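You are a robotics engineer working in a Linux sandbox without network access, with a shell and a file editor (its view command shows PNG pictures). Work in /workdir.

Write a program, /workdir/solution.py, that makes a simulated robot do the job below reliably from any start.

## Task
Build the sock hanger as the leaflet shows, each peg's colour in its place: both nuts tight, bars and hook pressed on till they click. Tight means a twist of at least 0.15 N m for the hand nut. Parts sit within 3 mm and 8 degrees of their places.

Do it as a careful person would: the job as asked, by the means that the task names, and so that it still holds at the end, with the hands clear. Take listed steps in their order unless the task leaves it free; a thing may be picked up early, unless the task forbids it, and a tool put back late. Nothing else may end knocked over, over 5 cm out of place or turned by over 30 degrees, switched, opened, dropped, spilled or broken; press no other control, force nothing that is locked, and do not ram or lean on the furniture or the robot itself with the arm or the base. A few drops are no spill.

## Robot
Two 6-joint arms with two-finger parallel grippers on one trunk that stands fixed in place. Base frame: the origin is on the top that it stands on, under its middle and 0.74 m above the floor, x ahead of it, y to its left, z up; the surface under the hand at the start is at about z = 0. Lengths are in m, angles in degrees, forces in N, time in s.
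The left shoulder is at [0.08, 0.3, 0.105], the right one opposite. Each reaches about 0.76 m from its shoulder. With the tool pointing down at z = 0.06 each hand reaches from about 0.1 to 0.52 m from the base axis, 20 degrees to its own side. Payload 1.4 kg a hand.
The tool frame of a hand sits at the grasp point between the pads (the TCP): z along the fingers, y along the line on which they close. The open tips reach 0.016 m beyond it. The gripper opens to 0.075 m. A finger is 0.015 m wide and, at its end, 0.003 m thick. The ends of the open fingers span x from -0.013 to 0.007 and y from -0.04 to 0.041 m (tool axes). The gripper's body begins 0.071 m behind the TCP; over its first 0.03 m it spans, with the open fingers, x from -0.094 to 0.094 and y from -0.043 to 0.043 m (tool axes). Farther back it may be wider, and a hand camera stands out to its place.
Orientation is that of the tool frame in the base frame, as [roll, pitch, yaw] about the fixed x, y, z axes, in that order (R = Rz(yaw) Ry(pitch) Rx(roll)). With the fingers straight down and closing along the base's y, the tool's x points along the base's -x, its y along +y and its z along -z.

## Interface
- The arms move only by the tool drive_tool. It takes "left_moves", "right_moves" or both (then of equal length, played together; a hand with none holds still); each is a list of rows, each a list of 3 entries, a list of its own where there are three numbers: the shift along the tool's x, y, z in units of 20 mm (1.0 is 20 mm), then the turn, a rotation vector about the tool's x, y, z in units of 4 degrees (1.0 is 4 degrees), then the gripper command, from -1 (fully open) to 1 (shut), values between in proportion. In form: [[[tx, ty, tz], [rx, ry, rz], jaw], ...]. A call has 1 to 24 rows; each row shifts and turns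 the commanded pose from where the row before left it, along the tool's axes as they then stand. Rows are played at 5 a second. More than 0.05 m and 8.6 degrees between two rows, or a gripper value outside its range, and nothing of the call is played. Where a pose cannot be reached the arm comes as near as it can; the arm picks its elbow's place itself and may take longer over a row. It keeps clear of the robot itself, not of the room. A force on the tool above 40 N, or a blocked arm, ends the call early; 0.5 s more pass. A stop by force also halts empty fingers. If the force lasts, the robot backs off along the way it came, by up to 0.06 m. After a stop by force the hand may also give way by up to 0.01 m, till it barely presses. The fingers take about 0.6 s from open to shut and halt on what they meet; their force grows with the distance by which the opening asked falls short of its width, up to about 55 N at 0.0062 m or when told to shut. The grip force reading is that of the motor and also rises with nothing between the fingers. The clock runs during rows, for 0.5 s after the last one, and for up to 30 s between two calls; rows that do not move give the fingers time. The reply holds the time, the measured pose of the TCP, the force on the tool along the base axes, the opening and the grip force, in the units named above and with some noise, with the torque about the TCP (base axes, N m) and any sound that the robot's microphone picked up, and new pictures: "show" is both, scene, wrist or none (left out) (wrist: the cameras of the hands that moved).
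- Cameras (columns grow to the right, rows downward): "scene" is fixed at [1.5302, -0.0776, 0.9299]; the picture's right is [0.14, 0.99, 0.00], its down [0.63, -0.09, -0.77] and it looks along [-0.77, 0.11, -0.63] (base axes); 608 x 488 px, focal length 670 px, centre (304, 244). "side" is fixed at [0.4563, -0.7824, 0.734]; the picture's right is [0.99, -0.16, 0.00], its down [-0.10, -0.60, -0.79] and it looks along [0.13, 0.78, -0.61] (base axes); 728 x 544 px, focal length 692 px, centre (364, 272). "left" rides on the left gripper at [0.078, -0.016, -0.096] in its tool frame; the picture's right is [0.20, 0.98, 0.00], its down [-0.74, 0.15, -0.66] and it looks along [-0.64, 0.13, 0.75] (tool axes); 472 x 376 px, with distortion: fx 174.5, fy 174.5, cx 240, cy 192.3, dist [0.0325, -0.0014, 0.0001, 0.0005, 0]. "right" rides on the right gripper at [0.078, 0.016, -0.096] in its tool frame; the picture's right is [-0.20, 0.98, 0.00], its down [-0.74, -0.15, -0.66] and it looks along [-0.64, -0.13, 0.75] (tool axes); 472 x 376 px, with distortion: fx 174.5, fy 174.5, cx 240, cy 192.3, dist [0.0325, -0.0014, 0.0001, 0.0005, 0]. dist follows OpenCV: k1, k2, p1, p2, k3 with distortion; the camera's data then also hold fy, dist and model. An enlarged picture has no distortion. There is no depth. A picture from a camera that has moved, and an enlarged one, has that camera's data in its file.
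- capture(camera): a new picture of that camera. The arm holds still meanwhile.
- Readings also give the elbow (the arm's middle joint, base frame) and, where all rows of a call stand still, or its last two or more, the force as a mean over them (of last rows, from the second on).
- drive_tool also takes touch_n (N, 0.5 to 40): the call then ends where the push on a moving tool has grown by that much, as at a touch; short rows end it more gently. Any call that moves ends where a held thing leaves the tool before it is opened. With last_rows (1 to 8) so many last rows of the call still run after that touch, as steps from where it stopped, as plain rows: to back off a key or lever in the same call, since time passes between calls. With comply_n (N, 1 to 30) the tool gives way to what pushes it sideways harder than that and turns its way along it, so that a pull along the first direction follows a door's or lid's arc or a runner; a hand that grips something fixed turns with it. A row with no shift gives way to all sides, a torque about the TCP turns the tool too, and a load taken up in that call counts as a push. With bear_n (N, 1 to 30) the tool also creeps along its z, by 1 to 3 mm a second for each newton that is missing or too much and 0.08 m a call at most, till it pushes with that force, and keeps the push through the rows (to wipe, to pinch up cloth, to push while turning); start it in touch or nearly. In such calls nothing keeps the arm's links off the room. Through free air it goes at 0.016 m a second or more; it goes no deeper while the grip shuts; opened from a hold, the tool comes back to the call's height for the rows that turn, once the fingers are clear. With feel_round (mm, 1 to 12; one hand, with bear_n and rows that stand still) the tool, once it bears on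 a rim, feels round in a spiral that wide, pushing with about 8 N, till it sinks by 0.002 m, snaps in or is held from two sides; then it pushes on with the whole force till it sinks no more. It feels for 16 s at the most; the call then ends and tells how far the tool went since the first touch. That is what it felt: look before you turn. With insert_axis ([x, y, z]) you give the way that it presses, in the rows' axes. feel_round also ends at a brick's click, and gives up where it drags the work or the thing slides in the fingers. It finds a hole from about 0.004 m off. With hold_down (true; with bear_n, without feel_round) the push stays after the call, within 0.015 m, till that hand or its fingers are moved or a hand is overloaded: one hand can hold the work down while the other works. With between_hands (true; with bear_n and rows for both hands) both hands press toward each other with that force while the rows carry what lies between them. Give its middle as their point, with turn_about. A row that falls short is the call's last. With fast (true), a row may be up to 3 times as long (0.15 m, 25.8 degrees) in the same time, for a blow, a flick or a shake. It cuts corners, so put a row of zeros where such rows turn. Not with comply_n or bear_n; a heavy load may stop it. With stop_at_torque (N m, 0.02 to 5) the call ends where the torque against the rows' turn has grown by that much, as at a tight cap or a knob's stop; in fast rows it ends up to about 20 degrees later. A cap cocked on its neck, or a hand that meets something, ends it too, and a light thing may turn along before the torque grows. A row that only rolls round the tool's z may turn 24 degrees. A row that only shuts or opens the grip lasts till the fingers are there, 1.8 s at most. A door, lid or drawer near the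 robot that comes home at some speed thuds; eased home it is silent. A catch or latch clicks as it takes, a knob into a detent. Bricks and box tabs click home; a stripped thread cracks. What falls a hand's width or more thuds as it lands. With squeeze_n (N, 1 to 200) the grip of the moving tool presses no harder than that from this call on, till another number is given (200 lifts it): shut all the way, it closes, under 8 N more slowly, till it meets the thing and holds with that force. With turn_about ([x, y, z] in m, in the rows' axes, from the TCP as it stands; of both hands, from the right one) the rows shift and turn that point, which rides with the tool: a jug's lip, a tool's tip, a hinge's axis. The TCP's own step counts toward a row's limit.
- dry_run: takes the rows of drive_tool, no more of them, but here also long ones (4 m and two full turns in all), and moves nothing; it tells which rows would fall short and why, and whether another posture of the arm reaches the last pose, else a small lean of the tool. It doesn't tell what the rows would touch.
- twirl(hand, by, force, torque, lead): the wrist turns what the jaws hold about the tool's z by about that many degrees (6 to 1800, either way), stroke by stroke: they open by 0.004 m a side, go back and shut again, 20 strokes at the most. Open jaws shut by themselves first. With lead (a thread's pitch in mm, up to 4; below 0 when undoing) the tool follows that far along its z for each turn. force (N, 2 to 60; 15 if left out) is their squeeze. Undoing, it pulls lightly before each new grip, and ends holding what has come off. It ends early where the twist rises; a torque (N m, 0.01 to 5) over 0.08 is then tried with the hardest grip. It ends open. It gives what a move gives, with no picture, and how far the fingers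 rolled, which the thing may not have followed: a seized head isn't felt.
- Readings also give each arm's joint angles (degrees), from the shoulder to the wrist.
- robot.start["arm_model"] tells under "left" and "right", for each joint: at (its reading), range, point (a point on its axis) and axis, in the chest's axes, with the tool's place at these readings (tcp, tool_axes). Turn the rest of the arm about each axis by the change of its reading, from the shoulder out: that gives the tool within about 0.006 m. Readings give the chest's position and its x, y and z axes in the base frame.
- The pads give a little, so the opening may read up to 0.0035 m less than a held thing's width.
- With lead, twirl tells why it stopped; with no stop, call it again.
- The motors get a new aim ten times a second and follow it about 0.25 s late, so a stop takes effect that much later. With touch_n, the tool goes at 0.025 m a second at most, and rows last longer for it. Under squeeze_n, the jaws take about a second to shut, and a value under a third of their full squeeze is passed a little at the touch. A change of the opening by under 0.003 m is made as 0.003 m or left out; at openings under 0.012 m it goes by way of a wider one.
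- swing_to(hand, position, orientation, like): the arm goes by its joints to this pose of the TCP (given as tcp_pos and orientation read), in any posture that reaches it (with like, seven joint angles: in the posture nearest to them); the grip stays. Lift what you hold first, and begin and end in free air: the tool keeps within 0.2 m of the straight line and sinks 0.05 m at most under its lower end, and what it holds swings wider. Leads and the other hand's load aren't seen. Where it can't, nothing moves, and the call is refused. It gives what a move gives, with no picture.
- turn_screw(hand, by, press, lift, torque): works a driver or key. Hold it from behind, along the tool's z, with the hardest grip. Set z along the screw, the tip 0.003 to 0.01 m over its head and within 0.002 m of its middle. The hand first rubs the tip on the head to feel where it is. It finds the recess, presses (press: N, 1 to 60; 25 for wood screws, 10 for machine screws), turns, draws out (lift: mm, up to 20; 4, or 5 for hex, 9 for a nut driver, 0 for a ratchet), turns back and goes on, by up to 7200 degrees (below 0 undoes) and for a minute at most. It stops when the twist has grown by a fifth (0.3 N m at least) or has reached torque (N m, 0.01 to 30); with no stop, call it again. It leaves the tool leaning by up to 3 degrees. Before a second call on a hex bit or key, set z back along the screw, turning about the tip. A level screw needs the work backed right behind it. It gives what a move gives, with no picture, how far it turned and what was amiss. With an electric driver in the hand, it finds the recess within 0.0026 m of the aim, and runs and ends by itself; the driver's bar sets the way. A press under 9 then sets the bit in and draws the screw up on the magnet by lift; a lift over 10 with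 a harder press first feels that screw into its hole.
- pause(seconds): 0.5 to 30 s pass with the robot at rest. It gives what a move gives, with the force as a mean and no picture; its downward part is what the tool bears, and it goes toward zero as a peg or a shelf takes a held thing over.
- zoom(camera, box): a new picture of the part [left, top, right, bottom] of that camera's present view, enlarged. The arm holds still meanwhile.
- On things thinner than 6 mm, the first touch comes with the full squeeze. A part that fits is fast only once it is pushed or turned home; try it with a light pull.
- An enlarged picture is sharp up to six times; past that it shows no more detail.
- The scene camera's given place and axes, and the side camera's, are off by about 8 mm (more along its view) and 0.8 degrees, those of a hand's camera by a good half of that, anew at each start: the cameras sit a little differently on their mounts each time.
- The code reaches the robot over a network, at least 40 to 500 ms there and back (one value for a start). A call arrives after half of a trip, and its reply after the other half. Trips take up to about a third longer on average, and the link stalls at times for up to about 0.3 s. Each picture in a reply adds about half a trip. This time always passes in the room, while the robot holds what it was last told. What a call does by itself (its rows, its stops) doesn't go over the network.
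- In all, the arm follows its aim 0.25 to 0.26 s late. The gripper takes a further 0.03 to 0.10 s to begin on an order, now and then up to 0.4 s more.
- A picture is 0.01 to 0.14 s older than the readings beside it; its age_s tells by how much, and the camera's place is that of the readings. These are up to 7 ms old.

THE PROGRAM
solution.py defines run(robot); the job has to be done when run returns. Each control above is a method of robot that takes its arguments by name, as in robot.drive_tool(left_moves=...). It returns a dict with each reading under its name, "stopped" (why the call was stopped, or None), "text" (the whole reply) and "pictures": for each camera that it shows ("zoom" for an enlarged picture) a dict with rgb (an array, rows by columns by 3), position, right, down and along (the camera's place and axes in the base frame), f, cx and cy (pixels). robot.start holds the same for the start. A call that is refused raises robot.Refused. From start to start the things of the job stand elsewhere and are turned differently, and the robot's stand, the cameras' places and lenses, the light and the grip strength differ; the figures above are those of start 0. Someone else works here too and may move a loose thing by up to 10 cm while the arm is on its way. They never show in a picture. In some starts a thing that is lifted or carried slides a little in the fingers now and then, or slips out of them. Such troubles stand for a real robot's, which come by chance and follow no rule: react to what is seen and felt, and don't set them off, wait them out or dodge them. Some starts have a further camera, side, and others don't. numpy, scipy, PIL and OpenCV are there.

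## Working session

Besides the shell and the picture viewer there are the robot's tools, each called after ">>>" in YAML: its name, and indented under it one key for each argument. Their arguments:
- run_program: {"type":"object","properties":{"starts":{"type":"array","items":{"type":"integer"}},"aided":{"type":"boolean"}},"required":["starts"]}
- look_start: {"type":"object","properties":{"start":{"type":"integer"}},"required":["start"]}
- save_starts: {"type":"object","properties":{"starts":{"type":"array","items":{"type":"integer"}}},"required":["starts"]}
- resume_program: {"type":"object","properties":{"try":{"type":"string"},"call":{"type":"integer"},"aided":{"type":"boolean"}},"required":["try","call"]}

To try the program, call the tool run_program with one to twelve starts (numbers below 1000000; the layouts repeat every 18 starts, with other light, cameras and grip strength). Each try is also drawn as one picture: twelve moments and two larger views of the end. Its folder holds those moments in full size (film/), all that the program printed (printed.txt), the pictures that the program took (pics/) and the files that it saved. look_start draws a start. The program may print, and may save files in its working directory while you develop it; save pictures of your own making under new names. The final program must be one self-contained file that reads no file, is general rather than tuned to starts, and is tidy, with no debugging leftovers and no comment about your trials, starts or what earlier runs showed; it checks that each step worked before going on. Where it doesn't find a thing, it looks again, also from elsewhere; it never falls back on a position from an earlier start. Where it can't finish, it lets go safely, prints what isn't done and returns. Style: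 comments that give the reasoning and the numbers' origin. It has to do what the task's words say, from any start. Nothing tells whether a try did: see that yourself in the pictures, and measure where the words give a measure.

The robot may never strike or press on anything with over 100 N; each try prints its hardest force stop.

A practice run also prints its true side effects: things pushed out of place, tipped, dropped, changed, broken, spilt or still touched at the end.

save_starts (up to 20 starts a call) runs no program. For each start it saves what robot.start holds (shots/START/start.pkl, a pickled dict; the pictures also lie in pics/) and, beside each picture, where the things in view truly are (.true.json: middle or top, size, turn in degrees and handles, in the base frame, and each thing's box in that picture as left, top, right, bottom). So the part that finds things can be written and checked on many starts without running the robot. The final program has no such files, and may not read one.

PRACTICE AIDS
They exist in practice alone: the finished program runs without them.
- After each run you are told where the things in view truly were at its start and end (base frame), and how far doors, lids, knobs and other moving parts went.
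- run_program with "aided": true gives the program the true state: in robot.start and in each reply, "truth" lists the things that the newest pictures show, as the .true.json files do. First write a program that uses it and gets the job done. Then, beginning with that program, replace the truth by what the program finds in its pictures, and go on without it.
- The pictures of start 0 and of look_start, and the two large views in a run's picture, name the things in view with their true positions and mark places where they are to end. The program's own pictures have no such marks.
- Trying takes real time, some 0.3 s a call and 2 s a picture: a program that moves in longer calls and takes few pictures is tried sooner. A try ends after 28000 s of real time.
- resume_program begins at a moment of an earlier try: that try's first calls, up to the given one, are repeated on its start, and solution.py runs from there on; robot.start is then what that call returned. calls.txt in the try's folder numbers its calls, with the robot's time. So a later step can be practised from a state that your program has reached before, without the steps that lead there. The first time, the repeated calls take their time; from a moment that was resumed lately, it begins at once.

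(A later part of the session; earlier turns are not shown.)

```bash
cd /workdir; cat src/80_handling.py | tail -n +421
```

```text
                raise Trouble(f'the {part} sticks in its slot')
        arm.slide(shift(z=start.rise) @ T if start.entry else arm.raised(T, start.rise))
        if stages:
            arm.set_jaws(0, 200)

    # --- placing

    def watch(self, arm, base, point, doubt=1.0, cameras=1, pressed=False):
        """Finds the load in the hand, and the hand against what is to take it."""
        part, holders = arm.load, base.chain()[:-2]
        base.cov = spread(0.2, (0.1, 0.1, 0.25))
        self.spine.cov = spine_doubt(part) + pressed * spread((0, 0, 1.4), (1, 0.25, 0))
        self.tray.cov = spread((0.2, 0.2, 1.4), 0.05)
        firm, loose = spread(doubt, doubt), slid(part, 5, 9) + spread(1, 1)
        free = [part] + (holders or [self.tray] * pressed)
        for part.cov, attempts in ((firm, 1), (loose, 2 if pressed else 4)):
            fit = self.look(arm, cube(point, 0.045), free, part, cameras, pressed, attempts)
            if not pressed and not fit.shows(part, 0.75, fit.views[0]):
                fit = fit.insist(part, [firm] + 4 * [loose])
            if fit.agrees() and fit.shows(part, 0.6):
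                return fit
            fit.undo()
        raise Trouble(f'the {part} is not seen in the hand')

    def eased(self, arm, T):
        """The tool's pose that has the load at T. A peg's tip has so much play that the peg may lean
        about it, if that eases the arm."""
        if arm.load.name not in COLOURS:
            return self.carrying(arm, T)
        tip, axis = shift(z=-PEG_LENGTH * MM), arm.load.T[1, :3]
        leans = np.array([0, -1, 1, -2, 2, -3, 3, -4, 4, -5, 5, -6, 6])
        tools = np.array([self.carrying(arm, T @ tip @ pose(rot_exp(axis * lean * DEG)) @ inv(tip)) for lean in leans])
        return tools[np.argmin(self.strain(arm, tools[:, None]) + (leans / (1.5 + abs(axis[0]))) ** 2)]

    def enter(self, arm, end):
        """Lowers the load a little way into its place. Each move scatters by about as much as the
        parts have play, so it may take some tries. The arm is so soft that a miss does no harm,
        and a look shows by how much it missed."""
        part, base, aside, mark = arm.load, end.base, np.zeros(2), np.zeros(2)
        tip = -PEG_LENGTH * MM * UP * (part.name in COLOURS)
        mouth = apply(base.world() @ end.goal, 0.5 * end.entry * UP)
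        shallow = end.entry - end.drop < 0.01
        deep = 6 * MM if shallow else 3.5 * MM  # a part that is let go less far in can tip off

        def over(height):
            """The load keeps the lean that it needs at 7 mm and above."""
            T = self.eased(arm, base.world() @ shift(*aside + mark, end.entry + max(height, 7 * MM)) @ end.goal)
            return shift(*base.world()[:3, 2] * min(height - 7 * MM, 0)) @ T

        def stands():
            return apply(inv(base.world()) @ part.world(), tip) - apply(end.goal, tip) - end.entry * UP

        def peck(cameras):
            """Where the load is seen to get. The joints trail by about as much as it is to go in, so the aim is
            lowered till the hand has come down, and again if the load is seen to stick near the mouth."""
            for depth in (7, 10, 12, 15) if shallow else (7, 11, 15):
                arm.nudge(over(-depth * MM), free=False)
                if stands()[2] < -3.5 * MM or depth == 15:
                    say('  read', stands() * 1e3)
                    fit = self.watch(arm, base, mouth, cameras=cameras, pressed=True)
                    seen = stands()
                    say('  peck', depth, 'seen', seen * 1e3, pose_step(base.world() @ end.goal, part.world())[3:] / DEG, 'base', pose_step(fit.priors[-1], fit.free[-1].T) * MMD)
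                    fit.undo()
                    if not -deep < seen[2] < -0.7 * MM:
                        break
            return seen

        self.travel(arm, over(APPROACH))
        try:
            self.keep(self.watch(arm, base, mouth, 2.5, cameras=1 + (part.name == 'bar')))  # the hand's camera sees a bar end on
        except Trouble:
            if not isinstance(end, Pivot):  # a bar that hangs steeply shows badly, but its foot needs no exact place
                raise
        if end.entry == 0:
            return arm.slide(over(-MM), 0.3, free=False)
        for attempt in range(18):
            # A view can be off by 2 mm, so later tries use all cameras, and their mark spirals outward.
            cameras, mark = 1 + (attempt > 0), 0.65 * MM * math.sqrt(max(attempt - 2, 0)) * rot_z(2.4 * attempt)[:2, 0]
            arm.nudge(over(7 * MM))
            if attempt % 4 == 1 or attempt == 0 or part.name in COLOURS:
                self.keep(self.watch(arm, base, mouth, cameras=cameras))
            say('  over', stands() * 1e3, 'aside', aside * 1e3, 'roll', round(rot_log(self.spine.T[:3, :3])[0] / DEG, 1), 'crook', round(crook(arm.q) / DEG))
            seen = peck(cameras)
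            if seen[2] < 0.5 * MM - deep:
                break
            aside -= np.clip(seen[:2] - mark, -3 * MM, 3 * MM) * max(0.6 - 0.1 * attempt, 0.3)
        else:
            raise Trouble(f'the {part} did not go in')
        if not shallow:
            T = self.carrying(arm, end.world())
            arm.slide(T if arm.kin.margin(arm.joints(T)) > 0 else self.eased(arm, end.world()), 0.3, free=False)
        say('  down', pose_step(base.world() @ end.goal, part.world()) * MMD, arm.force)

    def leave(self, arm, end):
        """Sets the load in its place, lets it go and looks at it."""
        part = arm.load
        self.enter(arm, end)
        self.detach(arm, end.base)
        part.T = end.goal.copy()
        if isinstance(end, Pivot):
            arm.set_jaws(0, 7)
            arm.follow(arm.joints(end.sweep(arm.hand.T, 40)), 0.35, free=False)
            part.T = end.spot.goal @ shift(y=0.01)
        self.back_off(arm, opening_for(arm.held + 2 * MM))
        self.check(arm, part)

    def back_off(self, arm, opening):
        """Opens and rises; drawing back too, unless the hand's camera would then catch on something."""
        arm.bear()
        arm.set_jaws(max(opening, arm.width))
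        ways = [arm.hover(arm.hand.T, back * MM) for back in (8, 3, -2, -7)]
        gaps = [self.gaps(arm, arm.line(arm.hand.T, T)[1:], arm.width, reach=6 * MM).min() for T in ways]
        with contextlib.suppress(Trouble):
            arm.slide(ways[np.argmax(np.array(gaps) - 0.3 * MM * np.arange(len(ways)))])

    def check(self, arm, part):
        """Looks whether a part that was just let go sits about where it is thought to."""
        loose = [self.spine] if self.spine in part.chain() else []
        part.cov = spread((1, 1, 4), 1.5) if loose else standing(1.5, 2) if lean_of(part.T) < DEG else spread(2, 4)
        self.spine.cov = spine_doubt(part)
        fit = self.look(arm, cube(apply(part.world(), part.shape.middle), 0.06), [part] + loose, part)
        say(part.name, pose_step(fit.priors[-1 - len(loose)], part.T) * MMD, 'spine', pose_step(shift(z=.088), self.spine.T) * MMD)
        if not self.keep(fit, part):
            raise Trouble(f'the {part} is not where it was left')

    def sits(self, part, end):
        """Whether a part is at an end: nuts and push fits stay up on their mates till they are driven home."""
        miss = pose_step(end.base.world() @ end.goal, part.world())
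        if part.name == 'nut':
            miss[3:] = lean_of(inv(end.base.world()) @ part.world()), 0, 0
        slack = 3 * MM if end.entry else 8 * MM  # the task allows 3 mm and 8 degrees; on the mat it matters less
        level = -4 * MM < miss[2] < PROUD.get(part.name, 3) * MM
        return level and np.hypot(*miss[:2]) < slack and np.linalg.norm(miss[3:]) < 8 * DEG

    # --- mishaps

    def lower(self, arm):
        """Lowers whatever the hand still holds till it touches, so that it can be let go. The joints' friction
        can pass for a touch, so a stop counts only where something is known to be near."""
        with contextlib.suppress(Trouble):
            for _ in range(8 if arm.load else 0):
                T = arm.load.world()
                arm.slide(shift(z=-T[2, 3] - arm.load.shape.lowest(T[2, :3])) @ arm.hand.T, 0.3, free=False, touch_n=6)
                if self.gaps(arm, arm.joints()[None], arm.width, load=arm.load).min() < 6 * MM:
                    break
        if arm.load is not None:
            self.detach(arm, ROOM)

    def unload(self, arm, start=None):
        """Draws the load clear of things and leaves it where it can be taken anew, if need be just as it
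        hangs or as it lay before. Returns whether it was then seen there."""
        part = arm.load
        back = [Station(start.base, start.goal)] if start and start.entry == 0 else []
        try:
            for _ in range(5):
                if self.gaps(arm, arm.joints()[None], arm.width, load=part).min() < 6 * MM:
                    arm.slide(arm.raised(arm.hand.T, 0.015), 0.3)
            level = [station for station in back if lean_of(station.goal) < DEG]
            self.leave(arm, self.easiest(arm, level + self.relays(part.name)))
            return True
        except Trouble as trouble:
            trouble.report()
            say('TROUBLE2', trouble)
        with contextlib.suppress(Trouble):
            if arm.load is not None:
                rots = [(inv(self.tray.T) @ thing.world())[:3, :3] for thing in [part] + back]
                spot = self.easiest(arm, back + [spot for rot in rots for spot in self.spots(part.name, rot)])
                self.travel(arm, self.carrying(arm, shift(z=APPROACH) @ spot.world()))
        self.lower(arm)
        self.back_off(arm, opening_for(arm.held + 0.01))
        return False

    def relocate(self, part):
        """Finds a part anew; it may be in its place, or part of the way in."""
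        heights = np.arange(PROUD.get(part.name, 1)) * MM
        seats = [(end.base, shift(z=height) @ end.goal) for end in self.ends[part] for height in heights]
        self.refind(part, seats + [(part.parent, part.T)])

    def bring(self, parts, ends):
        """Brings one of the parts to one of the ends, whatever goes wrong on the way, and returns it."""
        begun = []
        for _ in range(24):
            for part, end in itertools.product(parts, ends):
                if self.sits(part, end):
                    part.T, part.parent, self.ends[part] = inv(end.base.world()) @ part.world(), end.base, ends
                    return part
            way = self.way(begun, ends) or self.way([part for part in parts if part not in begun], ends)
            if not way:
                raise Trouble(f'neither arm can take the {parts[0]} to its place')
            arm, start, hold, end = way
            part = start.part
            begun, self.ends[part] = [part], ends
            try:
                self.rest(self.other(arm))
                self.take(arm, start, hold)
                self.leave(arm, end)
                if hold not in HOLDS[part.name] or (end in ends and not self.sits(part, end)):
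                    self.relocate(part)  # it may have toppled either way
            except Trouble as trouble:
                trouble.report()
                say('TROUBLE', trouble)
                hold.cost += 2  # so that the same mishap isn't met again and again
                if hold not in HOLDS[part.name]:
                    self.mishaps.append(start.world() @ hold.reach if arm.load is None else end.world() @ hold.T)
                if arm.load is None:
                    self.back_off(arm, hold.opening)
                    self.relocate(part)
                elif not self.unload(arm, start):
                    self.relocate(part)
        raise Trouble(f'the {parts[0]} did not get to its place')

    def restore(self, part):
        """Makes sure that a part which was brought to its place is still there."""
        self.relocate(part)
        self.bring([part], self.ends[part])

    # --- pressing

    def press_hold(self, arm, part, urge):
        """A hold in which the arm is at ease and, the more so the greater the urge, strong."""
        def merit(hold):
            strain = self.full_strain(arm, Station(part.parent, part.T, -APPROACH, part=part), hold)
            if strain == math.inf:
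                return -strain
            return urge * arm.strength(arm.joints(part.world() @ hold.T), inv(hold.T)[:3, 3]) - strain - hold.cost

        best, hold = best_of([(merit(hold), hold) for hold in PRESS_HOLDS[part.name]])
        if best == -math.inf:
            raise Trouble(f'the {arm.side} arm can\'t get at the {part} to press it')
        say('press', arm.side, part.name, tilt(hold.T)[:2], round(best, 1), arm.strength(arm.joints(part.world() @ hold.T), inv(hold.T)[:3, 3]), round(crook(arm.joints(part.world() @ hold.T)) / DEG))
        return hold

    def press(self, team, urge):
        """Each arm of a team pushes its part home till it snaps; meanwhile the other one bears down
        a little as a counterweight."""
        pushes, holds = {}, {arm: self.press_hold(arm, part, urge) for arm, part in team.items()}
        for arm in self.arms:
            if arm not in team:
                self.rest(arm)
        try:
            for arm, part in team.items():
                self.grip(arm, part, holds[arm])
                pushes[part] = Push(arm, apply(part.world(), 0.005 * UP), wrap(yaw_of(part.T), math.pi))
            for force in (1.5, 4):  # both arms sink the tray together, by steps
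                for push in pushes.values():
                    push.to(force)
            for part, push in pushes.items():
                push.home(part in self.fast)
            for force in (1.5, 0):
                for push in pushes.values():
                    push.to(force)
        finally:
            self.fast |= {part for part, push in pushes.items() if push.snapped}
            for arm in team:
                arm.bear()
                arm.set_jaws(holds[arm].opening)
            for arm in team:
                self.back_off(arm, holds[arm].opening)

    # --- turning

    def stroke(self, arm, nut, stud):
        """The longest clockwise stroke round a nut, as tool poses about the foot of its stud.
        The wrist can't stand upright this far out, so the slanting hand has to swing round the stud."""
        headings = math.degrees(math.atan2(*(stud - arm.kin.base)[1::-1])) + np.arange(90, -91, -3)
        best = []
        for tilt in range(45, 66, 4):
            tools = np.array([grasp(np.array([0, 0, PLATE + 11]), heading, tilt) for heading in headings])
            joints = arm.joints(shift(*stud) @ tools)
            free = (arm.kin.margin(joints) > 5 * DEG) & (crook(joints) > 42 * DEG)  # a straighter arm scatters in height
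            if free.any():
                gaps = self.gaps(arm, joints[free], NUT_OPENING, [nut] + self.other(arm).bodies(), reach=0.012)
                free[free] = gaps.min(1) > 4 * MM
            for run in np.split(np.arange(len(tools)), np.nonzero(np.diff(free))[0] + 1):
                if free[run[0]] and len(run) > len(best) + 1:
                    best = tools[run]
        return best

    def turn(self, arm, tools, squeeze, pace, **options):
        """One stroke: grips, turns, opens and swings back. Returns how far it turned, and whether the twist stopped it."""
        arm.settle(tools[0], 2 * MM, 4)
        arm.set_jaws(0, squeeze)
        if abs(arm.width - 0.0205) > 2.5 * MM:  # its head is 22 mm wide, and the pads give
            arm.set_jaws(NUT_OPENING)
            raise Trouble('the jaws did not close on the nut')
        start = arm.hand.T
        arm.bear(1.2 * UP)  # else the scatter in height could lift the light hanger off its cradle
        reply = arm.follow(arm.joints(tools @ inv(tools[0]) @ start), pace, free=False, **options)
        turned = -yaw_of(arm.hand.T @ inv(start))
        say('  turn', squeeze, round(turned / DEG), arm.width, reply['stopped'], [k for k in reply if k.startswith('stop')])
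        arm.bear()
        arm.set_jaws(NUT_OPENING)
        arm.follow(arm.joints(tools[:max(2, round(turned / (3 * DEG)) + 1)][::-1]), 1.25)
        return turned, 'the torque grew' in str(reply['stopped'])
```

```bash
cd /workdir; cat src/75_finding.py
```

```text
# ---------------------------------------------------------------- finding things

def paint_distance(features, paint):
    """How unlike a paint each colour is, in standard deviations. Shade and sheen change the
    brightness and the saturation much, but the hue hardly at all."""
    nominal = PAINT_FEATURES[paint]
    vivid = np.linalg.norm(nominal[..., 1:], axis=-1)
    hue, off = unit(nominal[..., 1:]), features - nominal * (1, 0.8, 0.8)
    along = np.sum(off[..., 1:] * hue, -1)
    across = np.linalg.norm(off[..., 1:] - along[..., None] * hue, axis=-1)
    return np.sqrt((off[..., 0] / (0.11 + 0.28 * vivid)) ** 2 + (along / (0.05 + 0.18 * vivid)) ** 2 + (across / 0.05) ** 2)


class Clues:
    """A view at a third of its size, beside what the known things would look like in it."""

    def __init__(self, view, known=()):
        self.view, self.features = view, view.features(1.0)[1::3, 1::3]
        grid = np.stack(np.meshgrid(*(np.arange(1, size, 3) for size in view.size)), -1)
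        self.rays = view.rays(grid.reshape(-1, 2))
        self.depth, self.paint = np.full(grid.shape[:2], np.inf), np.full(grid.shape[:2], -1)
        self.explain(list(known) + view.shades)
        mat = self.paint == PAINTS.index('mat')
        if mat.mean() > 0.02:  # the mat is a neutral grey, so it shows the camera's colour cast
            cast = np.median(self.features[mat] - PAINT_FEATURES[self.paint[mat]], 0)
            self.features = self.features - cast * np.float32([0, 1, 1])

    def explain(self, bodies):
        depth, paint = (hit.reshape(self.depth.shape) for hit in first_hits(bodies, self.view.eye.world()[:3, 3], self.rays))
        self.paint, self.depth = np.where(depth < self.depth, paint, self.paint), np.minimum(depth, self.depth)

    def seek(self, paint):
        """Rates each pixel, from -1 to 1, for showing this paint rather than what is known to be there."""
        paint = PAINTS.index(paint)
        known = np.where(self.paint < 0, 2.5, np.minimum(paint_distance(self.features, self.paint), 3))
        for ground in ('mat', 'table'):  # these shine, so they are compared with themselves, as a whole and nearby
            mask = self.paint == PAINTS.index(ground)
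            if mask.any():
                blur = self.view.f / 3 * 0.02 / np.median(self.depth[mask])
                near = cv2.GaussianBlur(np.dstack([self.features, mask]) * mask[..., None], (0, 0), blur)[mask]
                usual = np.array(np.broadcast_arrays(np.median(self.features[mask], 0), near[:, :3] / near[:, 3:]))
                known[mask] = np.minimum(np.linalg.norm(self.features[mask] - usual, axis=2).min(0) / 0.07, 3)
        self.rating = np.clip(np.maximum(known, 1.2) - np.maximum(paint_distance(self.features, paint), 1.2), -0.4, 1)
        alike = cv2.dilate((self.paint == paint).astype(np.uint8), np.ones((3, 3))) > 0
        self.rating[alike] = np.minimum(self.rating[alike], 0)
        wide = cv2.GaussianBlur(self.rating, (0, 0), self.view.f / 3 * 0.025 / np.median(self.depth[self.paint >= 0]))
        self.rating -= np.clip(2 * wide - 0.3, 0, np.maximum(self.rating, 0))  # no part is as big as a table or an arm
        # Seen at a glance of under 20 degrees, the mat glares and things show only their shaded sides.
        self.rating *= np.clip(-5 * self.rays[:, 2] - 1.3, 0.1, 1).reshape(self.rating.shape).astype(np.float32)

    def rate(self, points):
        """The rating at each point, or 0 where it can't be seen."""
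        local = apply(inv(self.view.eye.world()), points).astype(np.float32)
        at = np.floor((self.view.centre + 0.5 + self.view.f * local[..., :2] / np.maximum(local[..., 2:], 0.01)) / 3).astype(int)
        inside = np.all((at >= 0) & (at < self.rating.shape[::-1]), -1)
        column, row = np.moveaxis(at * inside[..., None], -1, 0)
        return self.rating[row, column] * (inside & (np.linalg.norm(local, axis=-1) < self.depth[row, column] + 4 * MM))


def merits(clues, Ts, points, weights=1.0):
    """How well the views agree with a thing's points, for each of a batch of its poses."""
    out = []
    for batch in np.array_split(Ts, len(Ts) // 4000 + 1):
        placed = points @ batch[:, :3, :3].transpose(0, 2, 1) + batch[:, None, :3, 3]
        out.append(sum(clue.rate(placed) for clue in clues))
    return np.mean(np.concatenate(out) * weights, 1)


def likeness(clues, Ts, name):
    """The merits of poses of a part. Its lit side tells most: in the shade, grey is as dark as the mat."""
    points, normals = CORES[name]
    lit = np.clip(Ts[:, 2, :3] @ normals.T + 0.25, 0, 1)
    return merits(clues, Ts, points, lit / lit.mean(1, keepdims=True))


def apart(places, merit, distance, most):
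    """Indices of the best places, no two of them close together."""
    picks, left = [], np.argsort(-merit)
    while len(left) and len(picks) < most:
        picks.append(left[0])
        left = left[np.linalg.norm(places[left] - places[left[0]], axis=1) > distance]
    return picks


def core_points(shape, count=120):
    """Points just under the surface of a shape, and the way out from each."""
    points = np.random.default_rng(0).uniform(shape.low, shape.high, (40000, 3))
    points = points[np.abs(shape.gap(points) + 1.2 * MM) < 0.7 * MM][:count]
    return points, unit(shape.gap(points[:, None] + 2.5 * MM * np.eye(3)) - shape.gap(points[:, None] - 2.5 * MM * np.eye(3)))


def patch(x, y, counts):
    """Points (m) of a grid over a level oblong (mm), and points 15 mm outside its rim."""
    xs, ys = (np.linspace(low + 15, high - 15, count) for (low, high), count in zip((x, y), counts))
    inside = [(a, b, 0) for a in xs for b in ys]
    outside = [(a, b, 0) for a in xs for b in (y[0] - 15, y[1] + 15)] + [(a, b, 0) for a in (x[0] - 15, x[1] + 15) for b in ys]
    return np.array(inside + outside) * MM, np.r_[np.ones(len(inside)), -np.ones(len(outside))]


def bar_marks():
    """Patches on each long face of a bar, at the hub and at the eyes: the face's normal, nine points of the
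    patch and then six on the shank beside it, and whether the patch is a hole."""
    for normal, y in itertools.product(turns(1, np.arange(4) * 90 * DEG)[:, :, 2], (-BAR_EYE, 0, BAR_EYE)):
        flank, across = abs(normal[0]) > 0.5, np.cross(normal, (0, 1, 0))
        depth, shank = ((9.85 if y else 8.5), 6.45) if flank else (BEAM / 2, BEAM / 2)
        rows = [(depth, y + k * (4 if y else 2)) for k in (-1, 0, 1)]
        rows += [(shank, 0.72 * y + k * (3 if y else 16)) for k in (-1, 1)]
        points = [out * normal + (0, along, BEAM / 2) + k * across for out, along in rows for k in (-2, 0, 2)]
        yield normal, np.array(points) * MM, not flank and (y != 0 or normal[2] < 0)


BAR_MARKS = list(bar_marks())
PAGE = LEAFLET_BOARD @ pose(rot_z(math.pi) @ rot_x(90 * DEG))  # x to the reader's right, y up the page
SEATS = {'spine': [shift(z=SPINE_TOP * MM)],
         **dict.fromkeys(COLOURS, [shift(x * MM, k * RACK_PITCH * MM, RACK_TOP * MM) for x in RACK_ROWS for k in range(-2, 3)])}
# The leaflet's list of parts, with the plainest to see first.
KIT_LIST = ['spine'] + 4 * ['blue'] + 4 * ['yellow'] + 2 * ['red'] + 4 * ['bar'] + 2 * ['nut'] + ['hook', 'post']
RESTS = np.array([np.eye(3), rot_x(math.pi), rot_x(90 * DEG), rot_x(-90 * DEG), rot_y(90 * DEG), rot_y(-90 * DEG)])
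NUT_RESTS = np.r_[RESTS[:2], turns(2, np.arange(0, 360, 30) * DEG) @ RESTS[2]]
NUT_HEAD = shift(z=14.5 * MM)  # its middle
CELL = 3 * MM  # the grid over the tray and the table round it, on which loose parts are sought
CELLS = np.stack(np.meshgrid(np.arange(-0.5, 0.47, CELL), np.arange(-0.36, 0.19, CELL), [0.0], indexing='ij'), -1)[:, :, 0]
ON_MAT = np.all(np.abs(CELLS[..., :2]) < (0.37, 0.128), -1)
MAT_MIDST = (0.365, 0.122)  # half its size, less some 5 mm
UNKNOWN_SHAPE = Shape([box(about(0, 740), about(0, 255), (0, SPINE_TOP + STUD_HEIGHT), 'clear', lines='none')])
# The table's back corners are hardly in view and hold other things, such as a 9 cm tub. The arms keep above them.
CORNERS_SHAPE = Shape([box(x, (-700, -335), (0, 100), 'clear', lines='none') for x in ((-800, -470), (170, 600))])
# Postures with the hand off the tray and over the bare table, against which the black fingers show well.
ASIDE = {'left': [np.array([swing, -20, 95, 72, 0, 0]) * DEG for swing in (60, 40)],
         'right': [np.array([-40, -25, 75, pitch, yaw, 0]) * DEG for pitch, yaw in ((76, 0), (60, -15), (60, 15))]}
ACROSS = np.array([-8, -25, 70, 76, 32, 100]) * DEG  # the left hand then overlooks the space between the arms, from 0.4 m up
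CORES = {name: core_points(SHAPES[name]) for name in KIT_LIST}
# The eyes (mm, on the spine) of the outer bars, the inner bars and the spine: the order of the leaflet's steps.
EYES = [[(x, BAR_EYE), (x, -BAR_EYE), (-x, BAR_EYE), (-x, -BAR_EYE)] for x in TENONS[::-1]] + [[(SPINE_EYE, 0), (-SPINE_EYE, 0)]]
PLAN_MIDDLE, PLAN_SCALE = np.array([100.8, 44.6]), 0.364  # the leaflet's view from above, measured on its page (mm)
PART_PAINTS = {'spine': 'white', 'bar': 'teal', 'nut': 'orange', 'post': 'grey', 'hook': 'white', **{c: c for c in COLOURS}}


def spine_doubt(part=None):
    """The spine has little play in its cradle, but the weight of one peg rolls it by up to 6 degrees."""
    if part is not None and part.name in COLOURS:
        return spread((0.5, 0.7, 0.7), (2.5, 0.15, 0.1))
    return spread((0.5, 0.3, 0.4), (0.4, 0.15, 0.1))


class Finder(Cell):
    def named(self, name, parent):
        return [thing for thing in self.things if thing.name == name and thing.parent is parent]

    # --- looking

    def sight(self, camera, part):
        """How many points of a part's outline a fixed camera would show, enlarged."""
        width, height = 6 * camera.size
        picture = {'rgb': np.broadcast_to(0, (height, width, 3)), 'f': 6 * camera.f, 'cx': width / 2, 'cy': height / 2}
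        return Outline(View(picture, camera.frame), part, self.scene(), 6).plain.sum()

    def look(self, arm, region, free=(), witness=None, cameras=1, pressed=False, attempts=4):
        """Fits the hand and the free things to its camera's view of a region, and to the views of
        the fixed cameras that show most of the `witness`: the one lacks depth, the others detail."""
        fixed = [] if witness is None else sorted(self.fixed, key=lambda camera: -self.sight(camera, witness))[:cameras]
        steady = [] if pressed else self.kit()
        bodies = [thing for thing in self.things if thing in steady or set(thing.chain()) & set(free)]
        shots = [(camera, np.r_[region, apply(witness.world(), witness.shape.corners)]) for camera in fixed]
        return self.fit([(arm.camera, region)] + shots, list(free), bodies, attempts)

    def lookout(self, arm, point, earlier=()):
        """A pose of the hand, well clear of things, from which its camera sees a point past the
        fingers; if it can be, from another side than from the `earlier` places."""
        outward = math.atan2(*(point - arm.kin.base)[1::-1])
        best, others = (-math.inf, None), [body for body in self.scene() if body not in arm.bodies()]
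        for turn, tilt, distance in itertools.product((0, -30, 30, -60, 60), (0, 15, 30, 45, 60), (0.25, 0.33, 0.42, 0.55)):
            rot = pointing(outward + turn * DEG, tilt * DEG)
            sight = rot @ rot_y(-17 * DEG)[:, 2]  # the middle of what the hand leaves free of the picture
            place = point - distance * sight
            T = pose(rot, place - rot @ arm.camera.frame.T[:3, 3])
            joints = arm.joints(T)[None]
            if arm.kin.margin(joints) < 8 * DEG:
                continue
            hidden = first_hits(others, place, unit(cube(point, 0.015) - place))[0] < distance - 0.04
            again = sum(max(0, sight @ unit(point - other)) ** 12 for other in earlier)
            merit = -8 * distance - abs(turn) / 100 - 4 * hidden.mean() - 4 * again
            if merit > best[0] and self.gaps(arm, joints, 0.03, self.other(arm).bodies(), reach=0.04).min() > 0.035:
                best = (merit, T)
        return best

    # --- the tray and the leaflet

    def standing_places(self, clues, face, size, counts, most):
        """The likeliest poses of a big thing that stands on the table within the arms' reach and
        turns an oblong face to the camera."""
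        points, weights = patch(*size, counts)
        points, clues = apply(face, points), [clues]
        grid = np.meshgrid(np.arange(0.1, 0.8, 0.03), np.arange(-0.6, 0.7, 0.03), np.arange(0, 360, 8) * DEG)
        x, y, yaw = np.reshape(grid, (3, -1))
        Ts = poses(turns(2, yaw), np.c_[x, y, 0 * x])
        Ts = Ts[np.sum((Ts @ face)[:, :3, 2] * unit(clues[0].view.eye.world()[:3, 3] - Ts[:, :3, 3]), 1) > 0.15]
        for size in (1, 0.6, 0.3):
            best = Ts[np.argsort(-merits(clues, Ts, points, weights))[:300]]
            jitter = self.random.standard_normal((15, 300, 3)) * size
            Ts = (best @ poses(turns(2, jitter[..., 2] * 3 * DEG), jitter * (0.012, 0.012, 0))).reshape(-1, 4, 4)
        ends = np.c_[Ts[:, :2, 3], 0.2 * Ts[:, :2, 0]]
        return Ts[apart(ends, merits(clues, Ts, points, weights), 0.02, most)]

    def find_tray(self, camera):
        """The mat is a dark oblong on the light table; the holders on it tell its ends apart."""
        clues = Clues(self.snap(camera))
        clues.rating = np.clip((np.percentile(clues.features[..., 0], 85) - 0.22 - clues.features[..., 0]) / 0.1, -1, 1)
        tray, told, best = Frame(np.eye(4), standing(10, 1.5), None, SHAPES['tray'], 'tray'), camera.frame.T, (0.45, None)
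        for T in self.standing_places(clues, np.eye(4), (about(0, 740), about(0, 255)), (10, 4), 2):
            for turn in (0, math.pi):
                tray.T = T @ pose(rot_z(turn))
                support = Fit([clues.view], [tray], self.scene() + [tray], [camera.frame, tray]).solve().support()[0]
                best = best_of([best, (support, tray.T, camera.frame.T)])
                camera.frame.T = told
        say('tray', camera.name, best[0])
        return None if best[1] is None else best[1:]

    def find_leaflet(self, cameras, least, guesses=()):
        """The page is light and has print all over it. From behind, it is found only near one of the guesses."""
        clues = [Clues(self.snap(camera), self.stand) for camera in cameras]
        for clue in clues:
            light = clue.view.features(0.6)[..., 0]
            paper, bright = cv2.morphologyEx(light, cv2.MORPH_CLOSE, np.ones((7, 7))), np.percentile(light, 85)
            near = clue.view.f * 0.02 / np.linalg.norm(clue.view.eye.world()[:3, 3] - self.tray.T[:3, 3])
            ink = cv2.GaussianBlur(((paper - light > 0.06) & (paper > bright - 0.15)).astype(np.float32), (0, 0), near)
            clue.rating = np.clip(np.minimum((paper - bright + 0.2) / 0.08, ink / 0.04 - 1), -1, 1)[1::3, 1::3]
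        leaflet, best = Frame(np.eye(4), standing(15, 4), None, SHAPES['leaflet'], 'leaflet'), (least, None)
        pages = [self.standing_places(clue, PAGE, (about(0, LEAFLET_WIDTH), (0, LEAFLET_SLOPE)), (7, 5), 10) for clue in clues]
< truncated lines 232-300 >
...t, self.random.choice(CORES[name][0], count))
            return dropped(poses(rot, spots[seed] - at_seed + self.random.normal(0, 3 * MM, (count, 3))), layers[seed])

        heights = np.arange(6 * MM, max(shape.high[2] - shape.low[2], 0.02), 0.01)
        some = area & np.all(np.indices(area.shape) % 2, 0)
        spots = CELLS[some] + UP * (relief[:, None, some, None] + heights[:, None, None])
        layers, spots = np.repeat((0, 1), spots[0].size // 3), apply(self.tray.T, spots.reshape(-1, 3))
        merit = merits(clues, poses(np.eye(3), spots), cube(np.zeros(3), 3 * MM)[[0, 3, 5, 6]]) + 0.01 * layers
        seeds = apart(spots, merit, 0.02, 30)
        promise = np.array([likeness(clues, drawn(seed, 250), name).max() for seed in seeds])
        for seed in np.array(seeds)[apart(spots[seeds], promise, max(0.025, 0.5 * shape.radius), 5)]:
            Ts = drawn(seed, 1500)
            for size in 0.7 ** np.arange(6):
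                best = Ts[np.argsort(-likeness(clues, Ts, name))[:40]]
                steps = self.random.normal(0, size * 4 * MM, (8, 40, 3))
                rot = turns(2, 2 * steps[..., 2] / shape.radius) @ best[:, :3, :3]
                young = poses(rot, best[:, :3, 3] + (best[:, :3, :3] - rot) @ shape.middle + steps)
                Ts = np.r_[best, dropped(young.reshape(-1, 4, 4), layers[seed])]
                if size > 0.6:
                    out += list(Ts[apart(Ts[:, :3, :3].reshape(-1, 9), likeness(clues, Ts, name), 1.5, 3)[1:]])
            out.append(Ts[np.argmax(likeness(clues, Ts, name))])
        return np.reshape(out, (-1, 4, 4))

    def proof(self, part, clues):
        """Fits a part to the views' edges, and rates it by these and by its colour."""
        fit = Fit([clue.view for clue in clues], [part], self.things + self.stand + [part], [part]).solve()
        return fit.rating() + 0.3 * min(1.0, likeness(clues, part.T[None], part.name)[0])

    def likeliest(self, name, clues, near=np.zeros(3), reach=math.inf, enough=0.85, seats=(), fallen=True):
        """The rating and pose of the part of this kind that the views show best among what is not yet known.
        A true pose rates about 1 and a false one about 0.5. Of poses that fit about as well, the plainest
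        wins: in a seat, upright, level, askew."""
        for clue in clues:
            clue.seek(PART_PAINTS[name])
        part, found = Frame(np.eye(4), spread(0.4, 0.5), None, SHAPES[name], name), [(0.0, None)]
        seats = np.array(list(seats) + [self.tray.T @ seat for seat in SEATS.get(name, ())])
        if len(seats):
            part.T = seat = seats[np.argmax(likeness(clues, seats, name))]
            rating = self.proof(part, clues)
            found.append((rating + 0.15 * (rating > 0.65), seat))
        around = np.linalg.norm(apply(self.tray.T, CELLS)[..., :2] - near[:2], axis=2) < reach
        turn = 3 * MM / part.shape.radius / DEG
        for area, upright in itertools.product((around & ON_MAT, around & ~ON_MAT), (True, False)[:1 + fallen]):
            if area.sum() < 20 or best_of(found)[0] > enough:
                continue
            Ts, level = self.guesses(name, clues, area, RESTS[:1] if upright else RESTS[1:]), []
            for part.T in Ts[np.argsort(-likeness(clues, Ts, name))[:10]]:
                axes = block_diag(part.T[:3, :3], part.T[:3, :3])
                part.cov = axes.T @ standing(2.5, turn) @ axes
                level.append((self.proof(part, clues) + 0.06 + 0.06 * upright, part.T))
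            found += level
            part.cov = spread(2.5, 1.5 * turn)
            for _, part.T in sorted(level, key=lambda entry: -entry[0])[:4 * (best_of(found)[0] < enough)]:
                found.append((self.proof(part, clues), part.T))
        say('locate', name, round(best_of(found)[0], 2), None if len(found) == 1 else pose_step(self.tray.world(), best_of(found)[1]) * MMD)
        return best_of(found)

    def hole_merit(self, bar, view):
        """How well a view bears out a bar's holes, which differ from the faces round them by 0.2 or more."""
        merit, T, eye = 0.0, bar.world(), view.eye.world()[:3, 3]
        others = [body for body in self.scene() + view.shades if body is not bar]
        for normal, points, holed in BAR_MARKS:
            sight, pixels = apply(T, points) - eye, view.pixels(apply(T, points))
            facing = -unit(sight[4]) @ T[:3, :3] @ normal
            inside = facing > 0.3 and np.all((pixels > 0) & (pixels < view.size))
            if inside and np.all(first_hits(others, eye, unit(sight))[0] > np.linalg.norm(sight, axis=1)):
                seen = view.colours(apply(T, points), 0.9)
                contrast = np.median(np.linalg.norm(seen[:9] - np.median(seen[9:], 0), axis=1))
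                merit += facing * min(contrast / 0.11 - 1, 1) * (1 if holed else -1)
        return merit

    def tell_roll(self, bar, views):
        """A bar's outline is much the same on whichever face it lies; its eyes and its socket tell which is up."""
        first, middle, found = bar.T, shift(z=BEAM / 2 * MM), []
        for quarter in range(4):
            bar.T, bar.cov = first @ middle @ pose(rot_y(quarter * 90 * DEG)) @ inv(middle), spread(1.5, (0.7, 3, 0.7))
            edges = Fit(views, [bar], self.scene() + [bar], [bar]).solve().rating()
            merit = sum(self.hole_merit(bar, view) for view in views) + 6 * edges
            found.append((merit, bar.T) if quarter else (merit + 0.5 * (lean_of(first) < DEG), first))
        say('roll', np.array([merit for merit, _ in found]))
        bar.T = best_of(found)[1]

    def head_merit(self, nut, view):
        """The area in which a view bears out the orange of a nut's head, less that in which it doesn't, in faces of the head."""
        eye, grid = view.eye.world(), np.indices((31, 31, 1)).reshape(3, -1).T - (15, 15, 0)
        points = (nut.world() @ NUT_HEAD)[:3, 3] + grid * MM @ eye[:3, :3].T
        paint = first_hits(self.scene() + view.shades + [nut], eye[:3, 3], unit(points - eye[:3, 3]))[1]
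        orange = np.clip((view.colours(points, 0.9)[:, 1] - 0.35) / 0.15, -1, 1)  # grey things show 0.2 at most, the head 0.5
        return np.sum(orange * np.isin(paint, [PAINTS.index('orange'), PAINTS.index('hole')])) / (math.pi * 11 ** 2)

    def tell_stance(self, nut, views):
        """A nut's head looks round from any side, so each way in which it can rest is tried in its place."""
        head, found = nut.T @ NUT_HEAD, []
        for rot in [head[:3, :3], *NUT_RESTS]:
            axes = block_diag(rot, rot)
            nut.T, nut.cov = pose(rot, head[:3, 3]) @ inv(NUT_HEAD), axes.T @ spread(2.5, (0.01, 0.01, 9)) @ axes
            edges = Fit(views, [nut], self.scene() + [nut], [nut]).solve(2).rating()
            found.append((edges + 0.7 * np.mean([self.head_merit(nut, view) for view in views]) + 0.04 * bool(found), nut.T))
        say('stance', np.array([merit for merit, _ in found]))
        nut.T = best_of(found)[1]

    def locate(self, name, clues, least, **limits):
        """Adds a part of this kind to the known things, if the views show one well enough."""
        rating, T = self.likeliest(name, clues, **limits)
        if rating < least:
            return None
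        part = self.add(name, inv(self.tray.T) @ T, self.tray)
        for clue in clues:
            clue.explain([part])
        return part

    def keepsake(self, view):
        """Clues from a view, which stay true when the arms move on."""
        view.eye = Frame(view.eye.world())
        view.shades = [Frame(body.world(), shape=body.shape) for arm in self.arms for body in arm.bodies()]
        return Clues(view, self.things + self.stand)

    def fixed_clues(self, regions, free=()):
        """Views of some regions by each fixed camera, which the known things in them calibrate."""
        clues = []
        for camera in self.fixed:
            fit = self.fit([(camera, region) for region in regions], list(free), self.kit())
            self.keep(fit)
            clues += [self.keepsake(view) for view in fit.views]
        return clues

    def hand_clues(self, arms, point, size, earlier=()):
        """Takes a hand to where it overlooks a point; what it sees of known things also calibrates it."""
        places = [clue.view.eye.T[:3, 3] for clue in earlier]
        _, T, arm = best_of([(*self.lookout(arm, point, places), arm) for arm in arms])
        if T is None:
            return []
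        try:
            self.rest(self.other(arm))
            self.travel(arm, T, 0.03)
        except Trouble as trouble:
            trouble.report()
            return []
        fit = self.fit([(arm.camera, None), (arm.camera, cube(point, (size, size, 0.04)))], [], self.kit())
        self.keep(fit)
        return [self.keepsake(fit.views[1])]

    def place_cameras(self):
        """Finds the tray, and brings the fixed cameras into one frame with it."""
        seen = {camera: self.find_tray(camera) for camera in self.fixed}
        seen = {camera: result for camera, result in seen.items() if result}
        if seen:
            self.fixed = list(seen)
            self.tray = self.add('tray', seen[self.fixed[0]][0])
        for camera, (tray, eye) in seen.items():
            camera.frame.T, camera.frame.cov = self.tray.T @ inv(tray) @ eye, spread((3, 3, 8), 0.3)
        return bool(seen)

    def stand_aside(self, arm):
        arm.slide(shift(0, -0.01 * (arm.side == 'right'), 0.035) @ arm.hand.T)
        for posture in ASIDE[arm.side]:
            self.travel(arm, posture)
            if self.find_mount(arm):
                return
        raise Trouble(f'the {arm.side} camera does not show its fingers')

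    def survey(self):
        """Finds everything, and calibrates the hand cameras and the left arm on the way."""
        left, right = self.arms
        for posture in (left.joints(shift(z=0.04) @ left.hand.T), self.HOME['left'], None):
            if self.place_cameras():
                break
            if posture is None:
                raise Trouble('the tray is not to be seen')
            self.travel(left, posture)
        seen = self.find_leaflet(self.fixed, 0.75)
        self.pin_to_robot()

        # Till the parts are found, the arms keep out of the whole space that they could fill.
        self.stand.append(Frame(np.eye(4), None, self.tray, UNKNOWN_SHAPE))
        self.stand_aside(left)
        if not seen and not self.find_leaflet(self.fixed, 0.75):
            if not self.find_leaflet(self.look_across(), 0.55):
                raise Trouble('the leaflet is not to be seen')
            self.travel(left, ASIDE['left'][0])
        self.stand_aside(right)
        self.stand.insert(0, Frame(self.tray.T.copy(), shape=CORNERS_SHAPE, name='corners'))

        # Parts in the holders show well from afar; the others are sought from ever more sides. A nut looks
        # much the same standing or lying, so a part is taken to have fallen over only if nothing else fits.
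        clues = self.fixed_clues([apply(self.tray.T, cube((x, 0, 0.05), (0.2, 0.14, 0.05))) for x in (-0.2, 0.2)])
        missing = [name for name in KIT_LIST if name not in SEATS or not self.locate(name, clues, 0.85, reach=0)]
        for least, spots in ((0.85, (-0.3, 0.05)), (0.85, (-0.33,)), (0.82, (-0.1, -0.3)), (0.78, (0.2, -0.33))):
            for x in spots if missing else ():
                clues += self.hand_clues([left], apply(self.tray.T, (x, 0, 0.04)), 0.13, clues)
            missing = [name for name in missing if not self.locate(name, clues, least, fallen=least < 0.8)]
        self.stand.pop()
        if missing:
            raise Trouble('not found: ' + ', '.join(missing))
        self.spine = self.named('spine', self.tray)[0]

    def seek(self, part, seats):
        """Looks for a lost part in ever wider circles round where it last was."""
        clues, last = [], part.world()[:3, 3] * (1, 1, 0) + 0.05 * UP
        for least, size in ((0.85, 0.14), (0.75, 0.14), (0.7, 0.25), (0.62, 0.45)):
            limits = dict(near=last, reach=1.4 * size, enough=1.1)
            self.spine.cov = spine_doubt(part)
            clues += self.fixed_clues([cube(last, (size, size, 0.05))], [self.spine])
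            rating, T = self.likeliest(part.name, clues, seats=[base.world() @ T for base, T in seats], **limits)
            spot = (apply(T, part.shape.middle), part.shape.radius + 0.04) if rating > 0.65 else (last, size)
            clues += self.hand_clues(self.arms, *spot, clues)
            rating, T = self.likeliest(part.name, clues, seats=[base.world() @ T for base, T in seats], **limits)
            if rating > least:
                part.T, part.parent = inv(self.tray.T) @ T, self.tray
                mounted = any(np.allclose(T, base.world() @ seat) for base, seat in seats if base is self.spine)
                if part.name in ('bar', 'nut') and not mounted:
                    views = [self.snap(camera, apply(part.world(), part.shape.corners)) for camera in self.fixed]
                    (self.tell_roll if part.name == 'bar' else self.tell_stance)(part, [clue.view for clue in clues] + views)
                skin = apply(part.T, SKINS[part.name])  # a fit can sink it into the ground, where no finger could follow
                ground = MAT_TOP * MM * np.all(np.abs(skin[:, :2]) < MAT_MIDST, 1)
                part.T[2, 3] += max(0.0, np.max(ground - skin[:, 2]))
                return True
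        return False

    def strays(self, things, region):
        """Those of the things that the fixed cameras don't show where they are thought to be."""
        views, out = [self.snap(camera, region) for camera in self.fixed], []
        for thing in things:
            thing.cov = spread(1.5, 1.5)
            fit = Fit(views, [thing], self.scene(), [thing]).solve()
            fit.undo()
            out += [] if fit.shows(thing, 0.45) else [thing]
        say('strays', [thing.name for thing in out])
        return out

    def refind(self, part, seats):
        """Finds a part that has slipped or been moved, which may be in one of the seats (a base and a pose
        on it each), and then any loose neighbour that is no longer where it was."""
        self.things.remove(part)
        self.refit_tray()
        loose = [thing for thing in self.things if thing.parent is self.tray and thing is not self.spine]
        strays = self.strays(loose, cube(part.world()[:3, 3] * (1, 1, 0.4), (0.16, 0.16, 0.05)))
        self.things = [thing for thing in self.things if thing not in strays]
        self.missed = [thing for thing in [part] + strays if thing.parent is not ROOM]
        found = self.seek(part, seats)
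        self.things.append(part)
        for thing in strays:
            self.seek(thing, [(thing.parent, thing.T)])
            self.things.append(thing)
        self.missed = []
        if not found:
            raise Trouble(f'the {part} is not to be found')
```

```bash
cd /workdir; cat dev/nutmc.py; echo ------; cat dev/nutmc2.py; echo ------; cat dev/nutmc3.py; echo -----; cat dev/e32.py; echo -----; cat dev/e34.py; echo ----; cat dev/build.sh; diff -r src dev/src_058
```

```text
exec(open('/workdir/dev/flip.py').read().split("if __name__")[0])
def scene(n,second):
    c,bar,_=setup(n,3); bar.parent=c.spine; bar.T=shift(.135)
    p=c.named('post',c.tray)[0]; p.parent=c.spine; p.T=np.eye(4)
    nuts=c.named('nut',c.tray); nuts[0].T=pose(pos=(.03,.1,.008))
    if second: nuts[1].parent=c.spine; nuts[1].T=shift(.038,0,.007)
    ends=stations(c.spine,places((-1 if second else 1)*STUD,0,PLATE,ANY_TURN),STUD_HEIGHT-PLATE,[10])
    return c,nuts[0 if second else 1],ends
def lay(c,nut,x,y,rot):
    nut.T=pose(rot,(x,y,0))@inv(NUT_HEAD); nut.T[2,3]=(.008 if abs(y)<.127 else 0)-nut.shape.lowest(rot[2])
def report(c,nut,ends):
    t=time.process_time(); w=c.way([nut],ends); H=(nut.T@NUT_HEAD)[:3,3]*1e3
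    print(H[:2].round(),round(lean_of(nut.T)/DEG),round(math.degrees(math.atan2(nut.T[1,2],nut.T[0,2]))),'%.0fs'%(time.process_time()-t),'NONE' if not w else ('->lean',round(lean_of(w[3].goal)/DEG),float(LAST[2]),[(a[0],a[1],a[2][0]) for a in LAST[4]]),flush=True)
    return w
if __name__=='__main__':
    rng=np.random.default_rng(int(sys.argv[1])); mode=sys.argv[3]
    if mode=='111':
        c,nut,ends=scene(3,True); lay(c,nut,.033,.142,rot_x(math.pi)); report(c,nut,ends)
        c,nut,ends=scene(3,False); lay(c,nut,.066,-.078,rot_z(15*DEG)@rot_y(90*DEG)); report(c,nut,ends)
    for k in range(int(sys.argv[2])):
        second=k%2; c,nut,ends=scene(int(rng.integers(18)),second); p=nut.T[:2,3].copy()
        while True:
            x,y=p+rot_z(rng.uniform(0,7))[:2,0]*rng.uniform(.05,.095)
            rot={'up':np.eye(3),'down':rot_x(math.pi)}.get(mode,rot_z(rng.uniform(0,7))@rot_y(90*DEG))
            lay(c,nut,x,y,rot)
            if abs(y)<.115 and c.tray.shape.gap(np.array([[x,y,.03]]))[0]>.016: break
        report(c,nut,ends)
------
exec(open("/workdir/dev/nutmc.py").read().split("\nif __name__")[0])
for n in (0,3,7):
  for second in (0,1):
    for x,y in ((-30,-105),(30,-105),(0,-105),(-45,-105)):
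        c,nut,ends=scene(n,second); lay(c,nut,x*MM,y*MM,np.eye(3)); print(n,second,end=' '); report(c,nut,ends)
------
exec(open("/workdir/dev/nutmc.py").read().split("\nif __name__")[0])
c,nut,ends=scene(3,True); lay(c,nut,.033,.142,rot_x(math.pi))
holds=fallen_holds(nut); st=station_of(nut); arm=c.arms[0]
tools=np.array([st.world()@h.reach for h in holds]); s=c.strain(arm,tools[:,None])
for i in np.argsort(s)[:12]:
    h=holds[i]; q=arm.joints(tools[i])
    print(round(float(s[i]),1),c.full_strain(arm,st,h),tilt(inv(KIT)@tools[i]),round(float(crook(q)/DEG)),who(c,arm,q,h.opening),round(nut.shape.gap(apply(h.T,arm.skin(h.width+4*MM))).min()*1e3,1))
for x,y in ((0,-.1),(.03,.1),(-.05,-.2)):
    lay(c,nut,x,y,rot_x(math.pi)); report(c,nut,ends)
-----
def main(rb):
    c=Job(rb); rb.cell=c
    try: stages(c)
    except Exception:
        say(traceback.format_exc()[-500:]); checkpoint(c,'fail'); c.give_up()
run=guarded(main,1)
-----
# bars only: some are turned over on purpose, some let fall, to exercise the recovery
def main(rb):
    c=Job(rb); rb.cell=c
    rng=np.random.default_rng(int(abs(sum(rb.start['right_tcp_pos'])*1e5))+SEED); state={'jaw':None,'done':set(),'k':0}
    _attach=Handling.attach; _play=Arm.play; _bring=Handling.bring; _leave=Handling.leave; _rel=Handling.relocate
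    def attach(self,arm,part,hold):
        _attach(self,arm,part,hold)
        if part.name=='bar' and id(part) not in state['done']:
            state[id(part)]=(arm.hand.T[:3,3].copy(),rng.uniform(.02,.07))
        state['done'].add(id(part))
    class R:
        Refused=rb.Refused
        def __init__(s,k,jaw): s.k,s.jaw=k,jaw
        def swing_to(s,**kw): return rb.swing_to(**kw)
        def drive_tool(s,**kw):
            for key in kw:
                if key.endswith('_moves'):
                    for row in kw[key][-2:]: row[2]=s.jaw
            return rb.drive_tool(**kw)
    def play(self,aims,**o):
        p=self.load; doom=state.get(id(p)); aims=list(aims)
        if doom and len(aims)>1:
            d=np.linalg.norm((self.base()@self.kin.tool(np.array([q+self.bend(q) for q in aims])))[:,:3,3]-doom[0],axis=1)
            if d.max()>doom[1]:
                k=int(np.argmax(d>doom[1])); del state[id(p)]; jaw=1-2*(self.held+.012)/FULL_OPENING
                self.robot=R(k,jaw)
                try: _play(self,aims[:k+2],**o)
                finally: self.robot=rb
                self.jaw=jaw; self.load=None; p.T,p.parent=p.world(),ROOM; self.bear()
                say('DROP',p.name,round(doom[1]*1e3),(pose_step(c.tray.T,p.T)[:3]*1e3).round())
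                raise Trouble(f'the {p.name} was let fall')
        return _play(self,aims,**o)
    def bring(self,parts,ends):
        if parts[0].name=='bar':
            state['k']+=1
            if FLIP[state['k']-1]:
                b=min(parts,key=lambda b:b.T[0,3]); state['done'].add(id(b)); b.T=b.T@pose(rot_y(math.pi),(0,0,BEAM*MM)); parts=[b]; say('FLIP')
        return _bring(self,parts,ends)
    def leave(self,arm,end):
        if isinstance(end,Pivot): say('PIVOT',end.pitch,end.slope,(end.spot.goal[:3,3]*1e3).round(),round(yaw_of(end.spot.goal)/DEG))
        return _leave(self,arm,end)
    def relocate(self,part):
        _rel(self,part); T=inv(c.tray.T)@part.world(); say('FOUND',(T[:3,3]*1e3).round(),'lean',round(lean_of(T)/DEG),'yaw',round(math.atan2(T[1,1],T[0,1])/DEG)-90)
    _follow=Arm.follow
    def follow(self,path,pace=1.0,free=True,**o):
        r=_follow(self,path,pace,free,**o)
        if pace==.35:
            say('SWEPT',r['stopped'],self.width,self.force); c.snap(c.fixed[0],cube(self.hand.T[:3,3],.16))
        return r
    Handling.attach,Arm.play,Handling.bring,Handling.leave,Handling.relocate,Arm.follow=attach,play,bring,leave,relocate,follow
    FLIP=rng.permutation([1,1,0,0]); FLIP=[FLIP[0] or FLIP[3],FLIP[1],FLIP[2],0]
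    if type(rb.r).__name__=='Mock':
        c=known_survey(rb); c.colours=COLOURS; left,right=c.arms
        left.slide(shift(z=0.04) @ left.hand.T); right.slide(shift(0, -0.01, 0.03) @ right.hand.T); c.rest(right)
        stages(c,'parked','loose')
    else: stages(c,None,'loose')
    say('summary',len([l for l in LINES if 'TROUBLE' in l]),'troubles')
SEED=0
run=guarded(main,1)
----
#!/bin/bash
# build.sh [experiment.py [checkpoint.pkl]]
cd /workdir
if [ -n "$1" ]; then cat src/*.py dev/hooks.py "$1" > solution.py; else cat src/*.py | grep -v '^\s*say(' > solution.py; fi
if [ -n "$2" ]; then echo "CHECKPOINT='$(base64 -w0 $2)'" >> solution.py; fi
diff -r src/75_finding.py dev/src_058/75_finding.py
121,122d120
< NUT_RESTS = np.r_[RESTS[:2], turns(2, np.arange(0, 360, 30) * DEG) @ RESTS[2]]
< NUT_HEAD = shift(z=14.5 * MM)  # its middle
373a372
>         views = views + [self.snap(camera, apply(bar.world(), bar.shape.corners)) for camera in self.fixed]
382,400d380
<     def head_merit(self, nut, view):
<         """The area in which a view bears out the orange of a nut's head, less that in which it doesn't, in faces of the head."""
<         eye, grid = view.eye.world(), np.indices((31, 31, 1)).reshape(3, -1).T - (15, 15, 0)
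<         points = (nut.world() @ NUT_HEAD)[:3, 3] + grid * MM @ eye[:3, :3].T
<         paint = first_hits(self.scene() + view.shades + [nut], eye[:3, 3], unit(points - eye[:3, 3]))[1]
<         orange = np.clip((view.colours(points, 0.9)[:, 1] - 0.35) / 0.15, -1, 1)  # grey things show 0.2 at most, the head 0.5
<         return np.sum(orange * np.isin(paint, [PAINTS.index('orange'), PAINTS.index('hole')])) / (math.pi * 11 ** 2)
< 
<     def tell_stance(self, nut, views):
<         """A nut's head looks round from any side, so each way in which it can rest is tried in its place."""
<         head, found = nut.T @ NUT_HEAD, []
<         for rot in [head[:3, :3], *NUT_RESTS]:
<             axes = block_diag(rot, rot)
<             nut.T, nut.cov = pose(rot, head[:3, 3]) @ inv(NUT_HEAD), axes.T @ spread(2.5, (0.01, 0.01, 9)) @ axes
<             edges = Fit(views, [nut], self.scene() + [nut], [nut]).solve(2).rating()
<             found.append((edges + 0.7 * np.mean([self.head_merit(nut, view) for view in views]) + 0.04 * bool(found), nut.T))
<         say('stance', np.array([merit for merit, _ in found]))
<         nut.T = best_of(found)[1]
< 
510,512c490,491
<                 if part.name in ('bar', 'nut') and not mounted:
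<                     views = [self.snap(camera, apply(part.world(), part.shape.corners)) for camera in self.fixed]
<                     (self.tell_roll if part.name == 'bar' else self.tell_stance)(part, [clue.view for clue in clues] + views)
---
>                 if part.name == 'bar' and not mounted:
>                     self.tell_roll(part, [clue.view for clue in clues])
```

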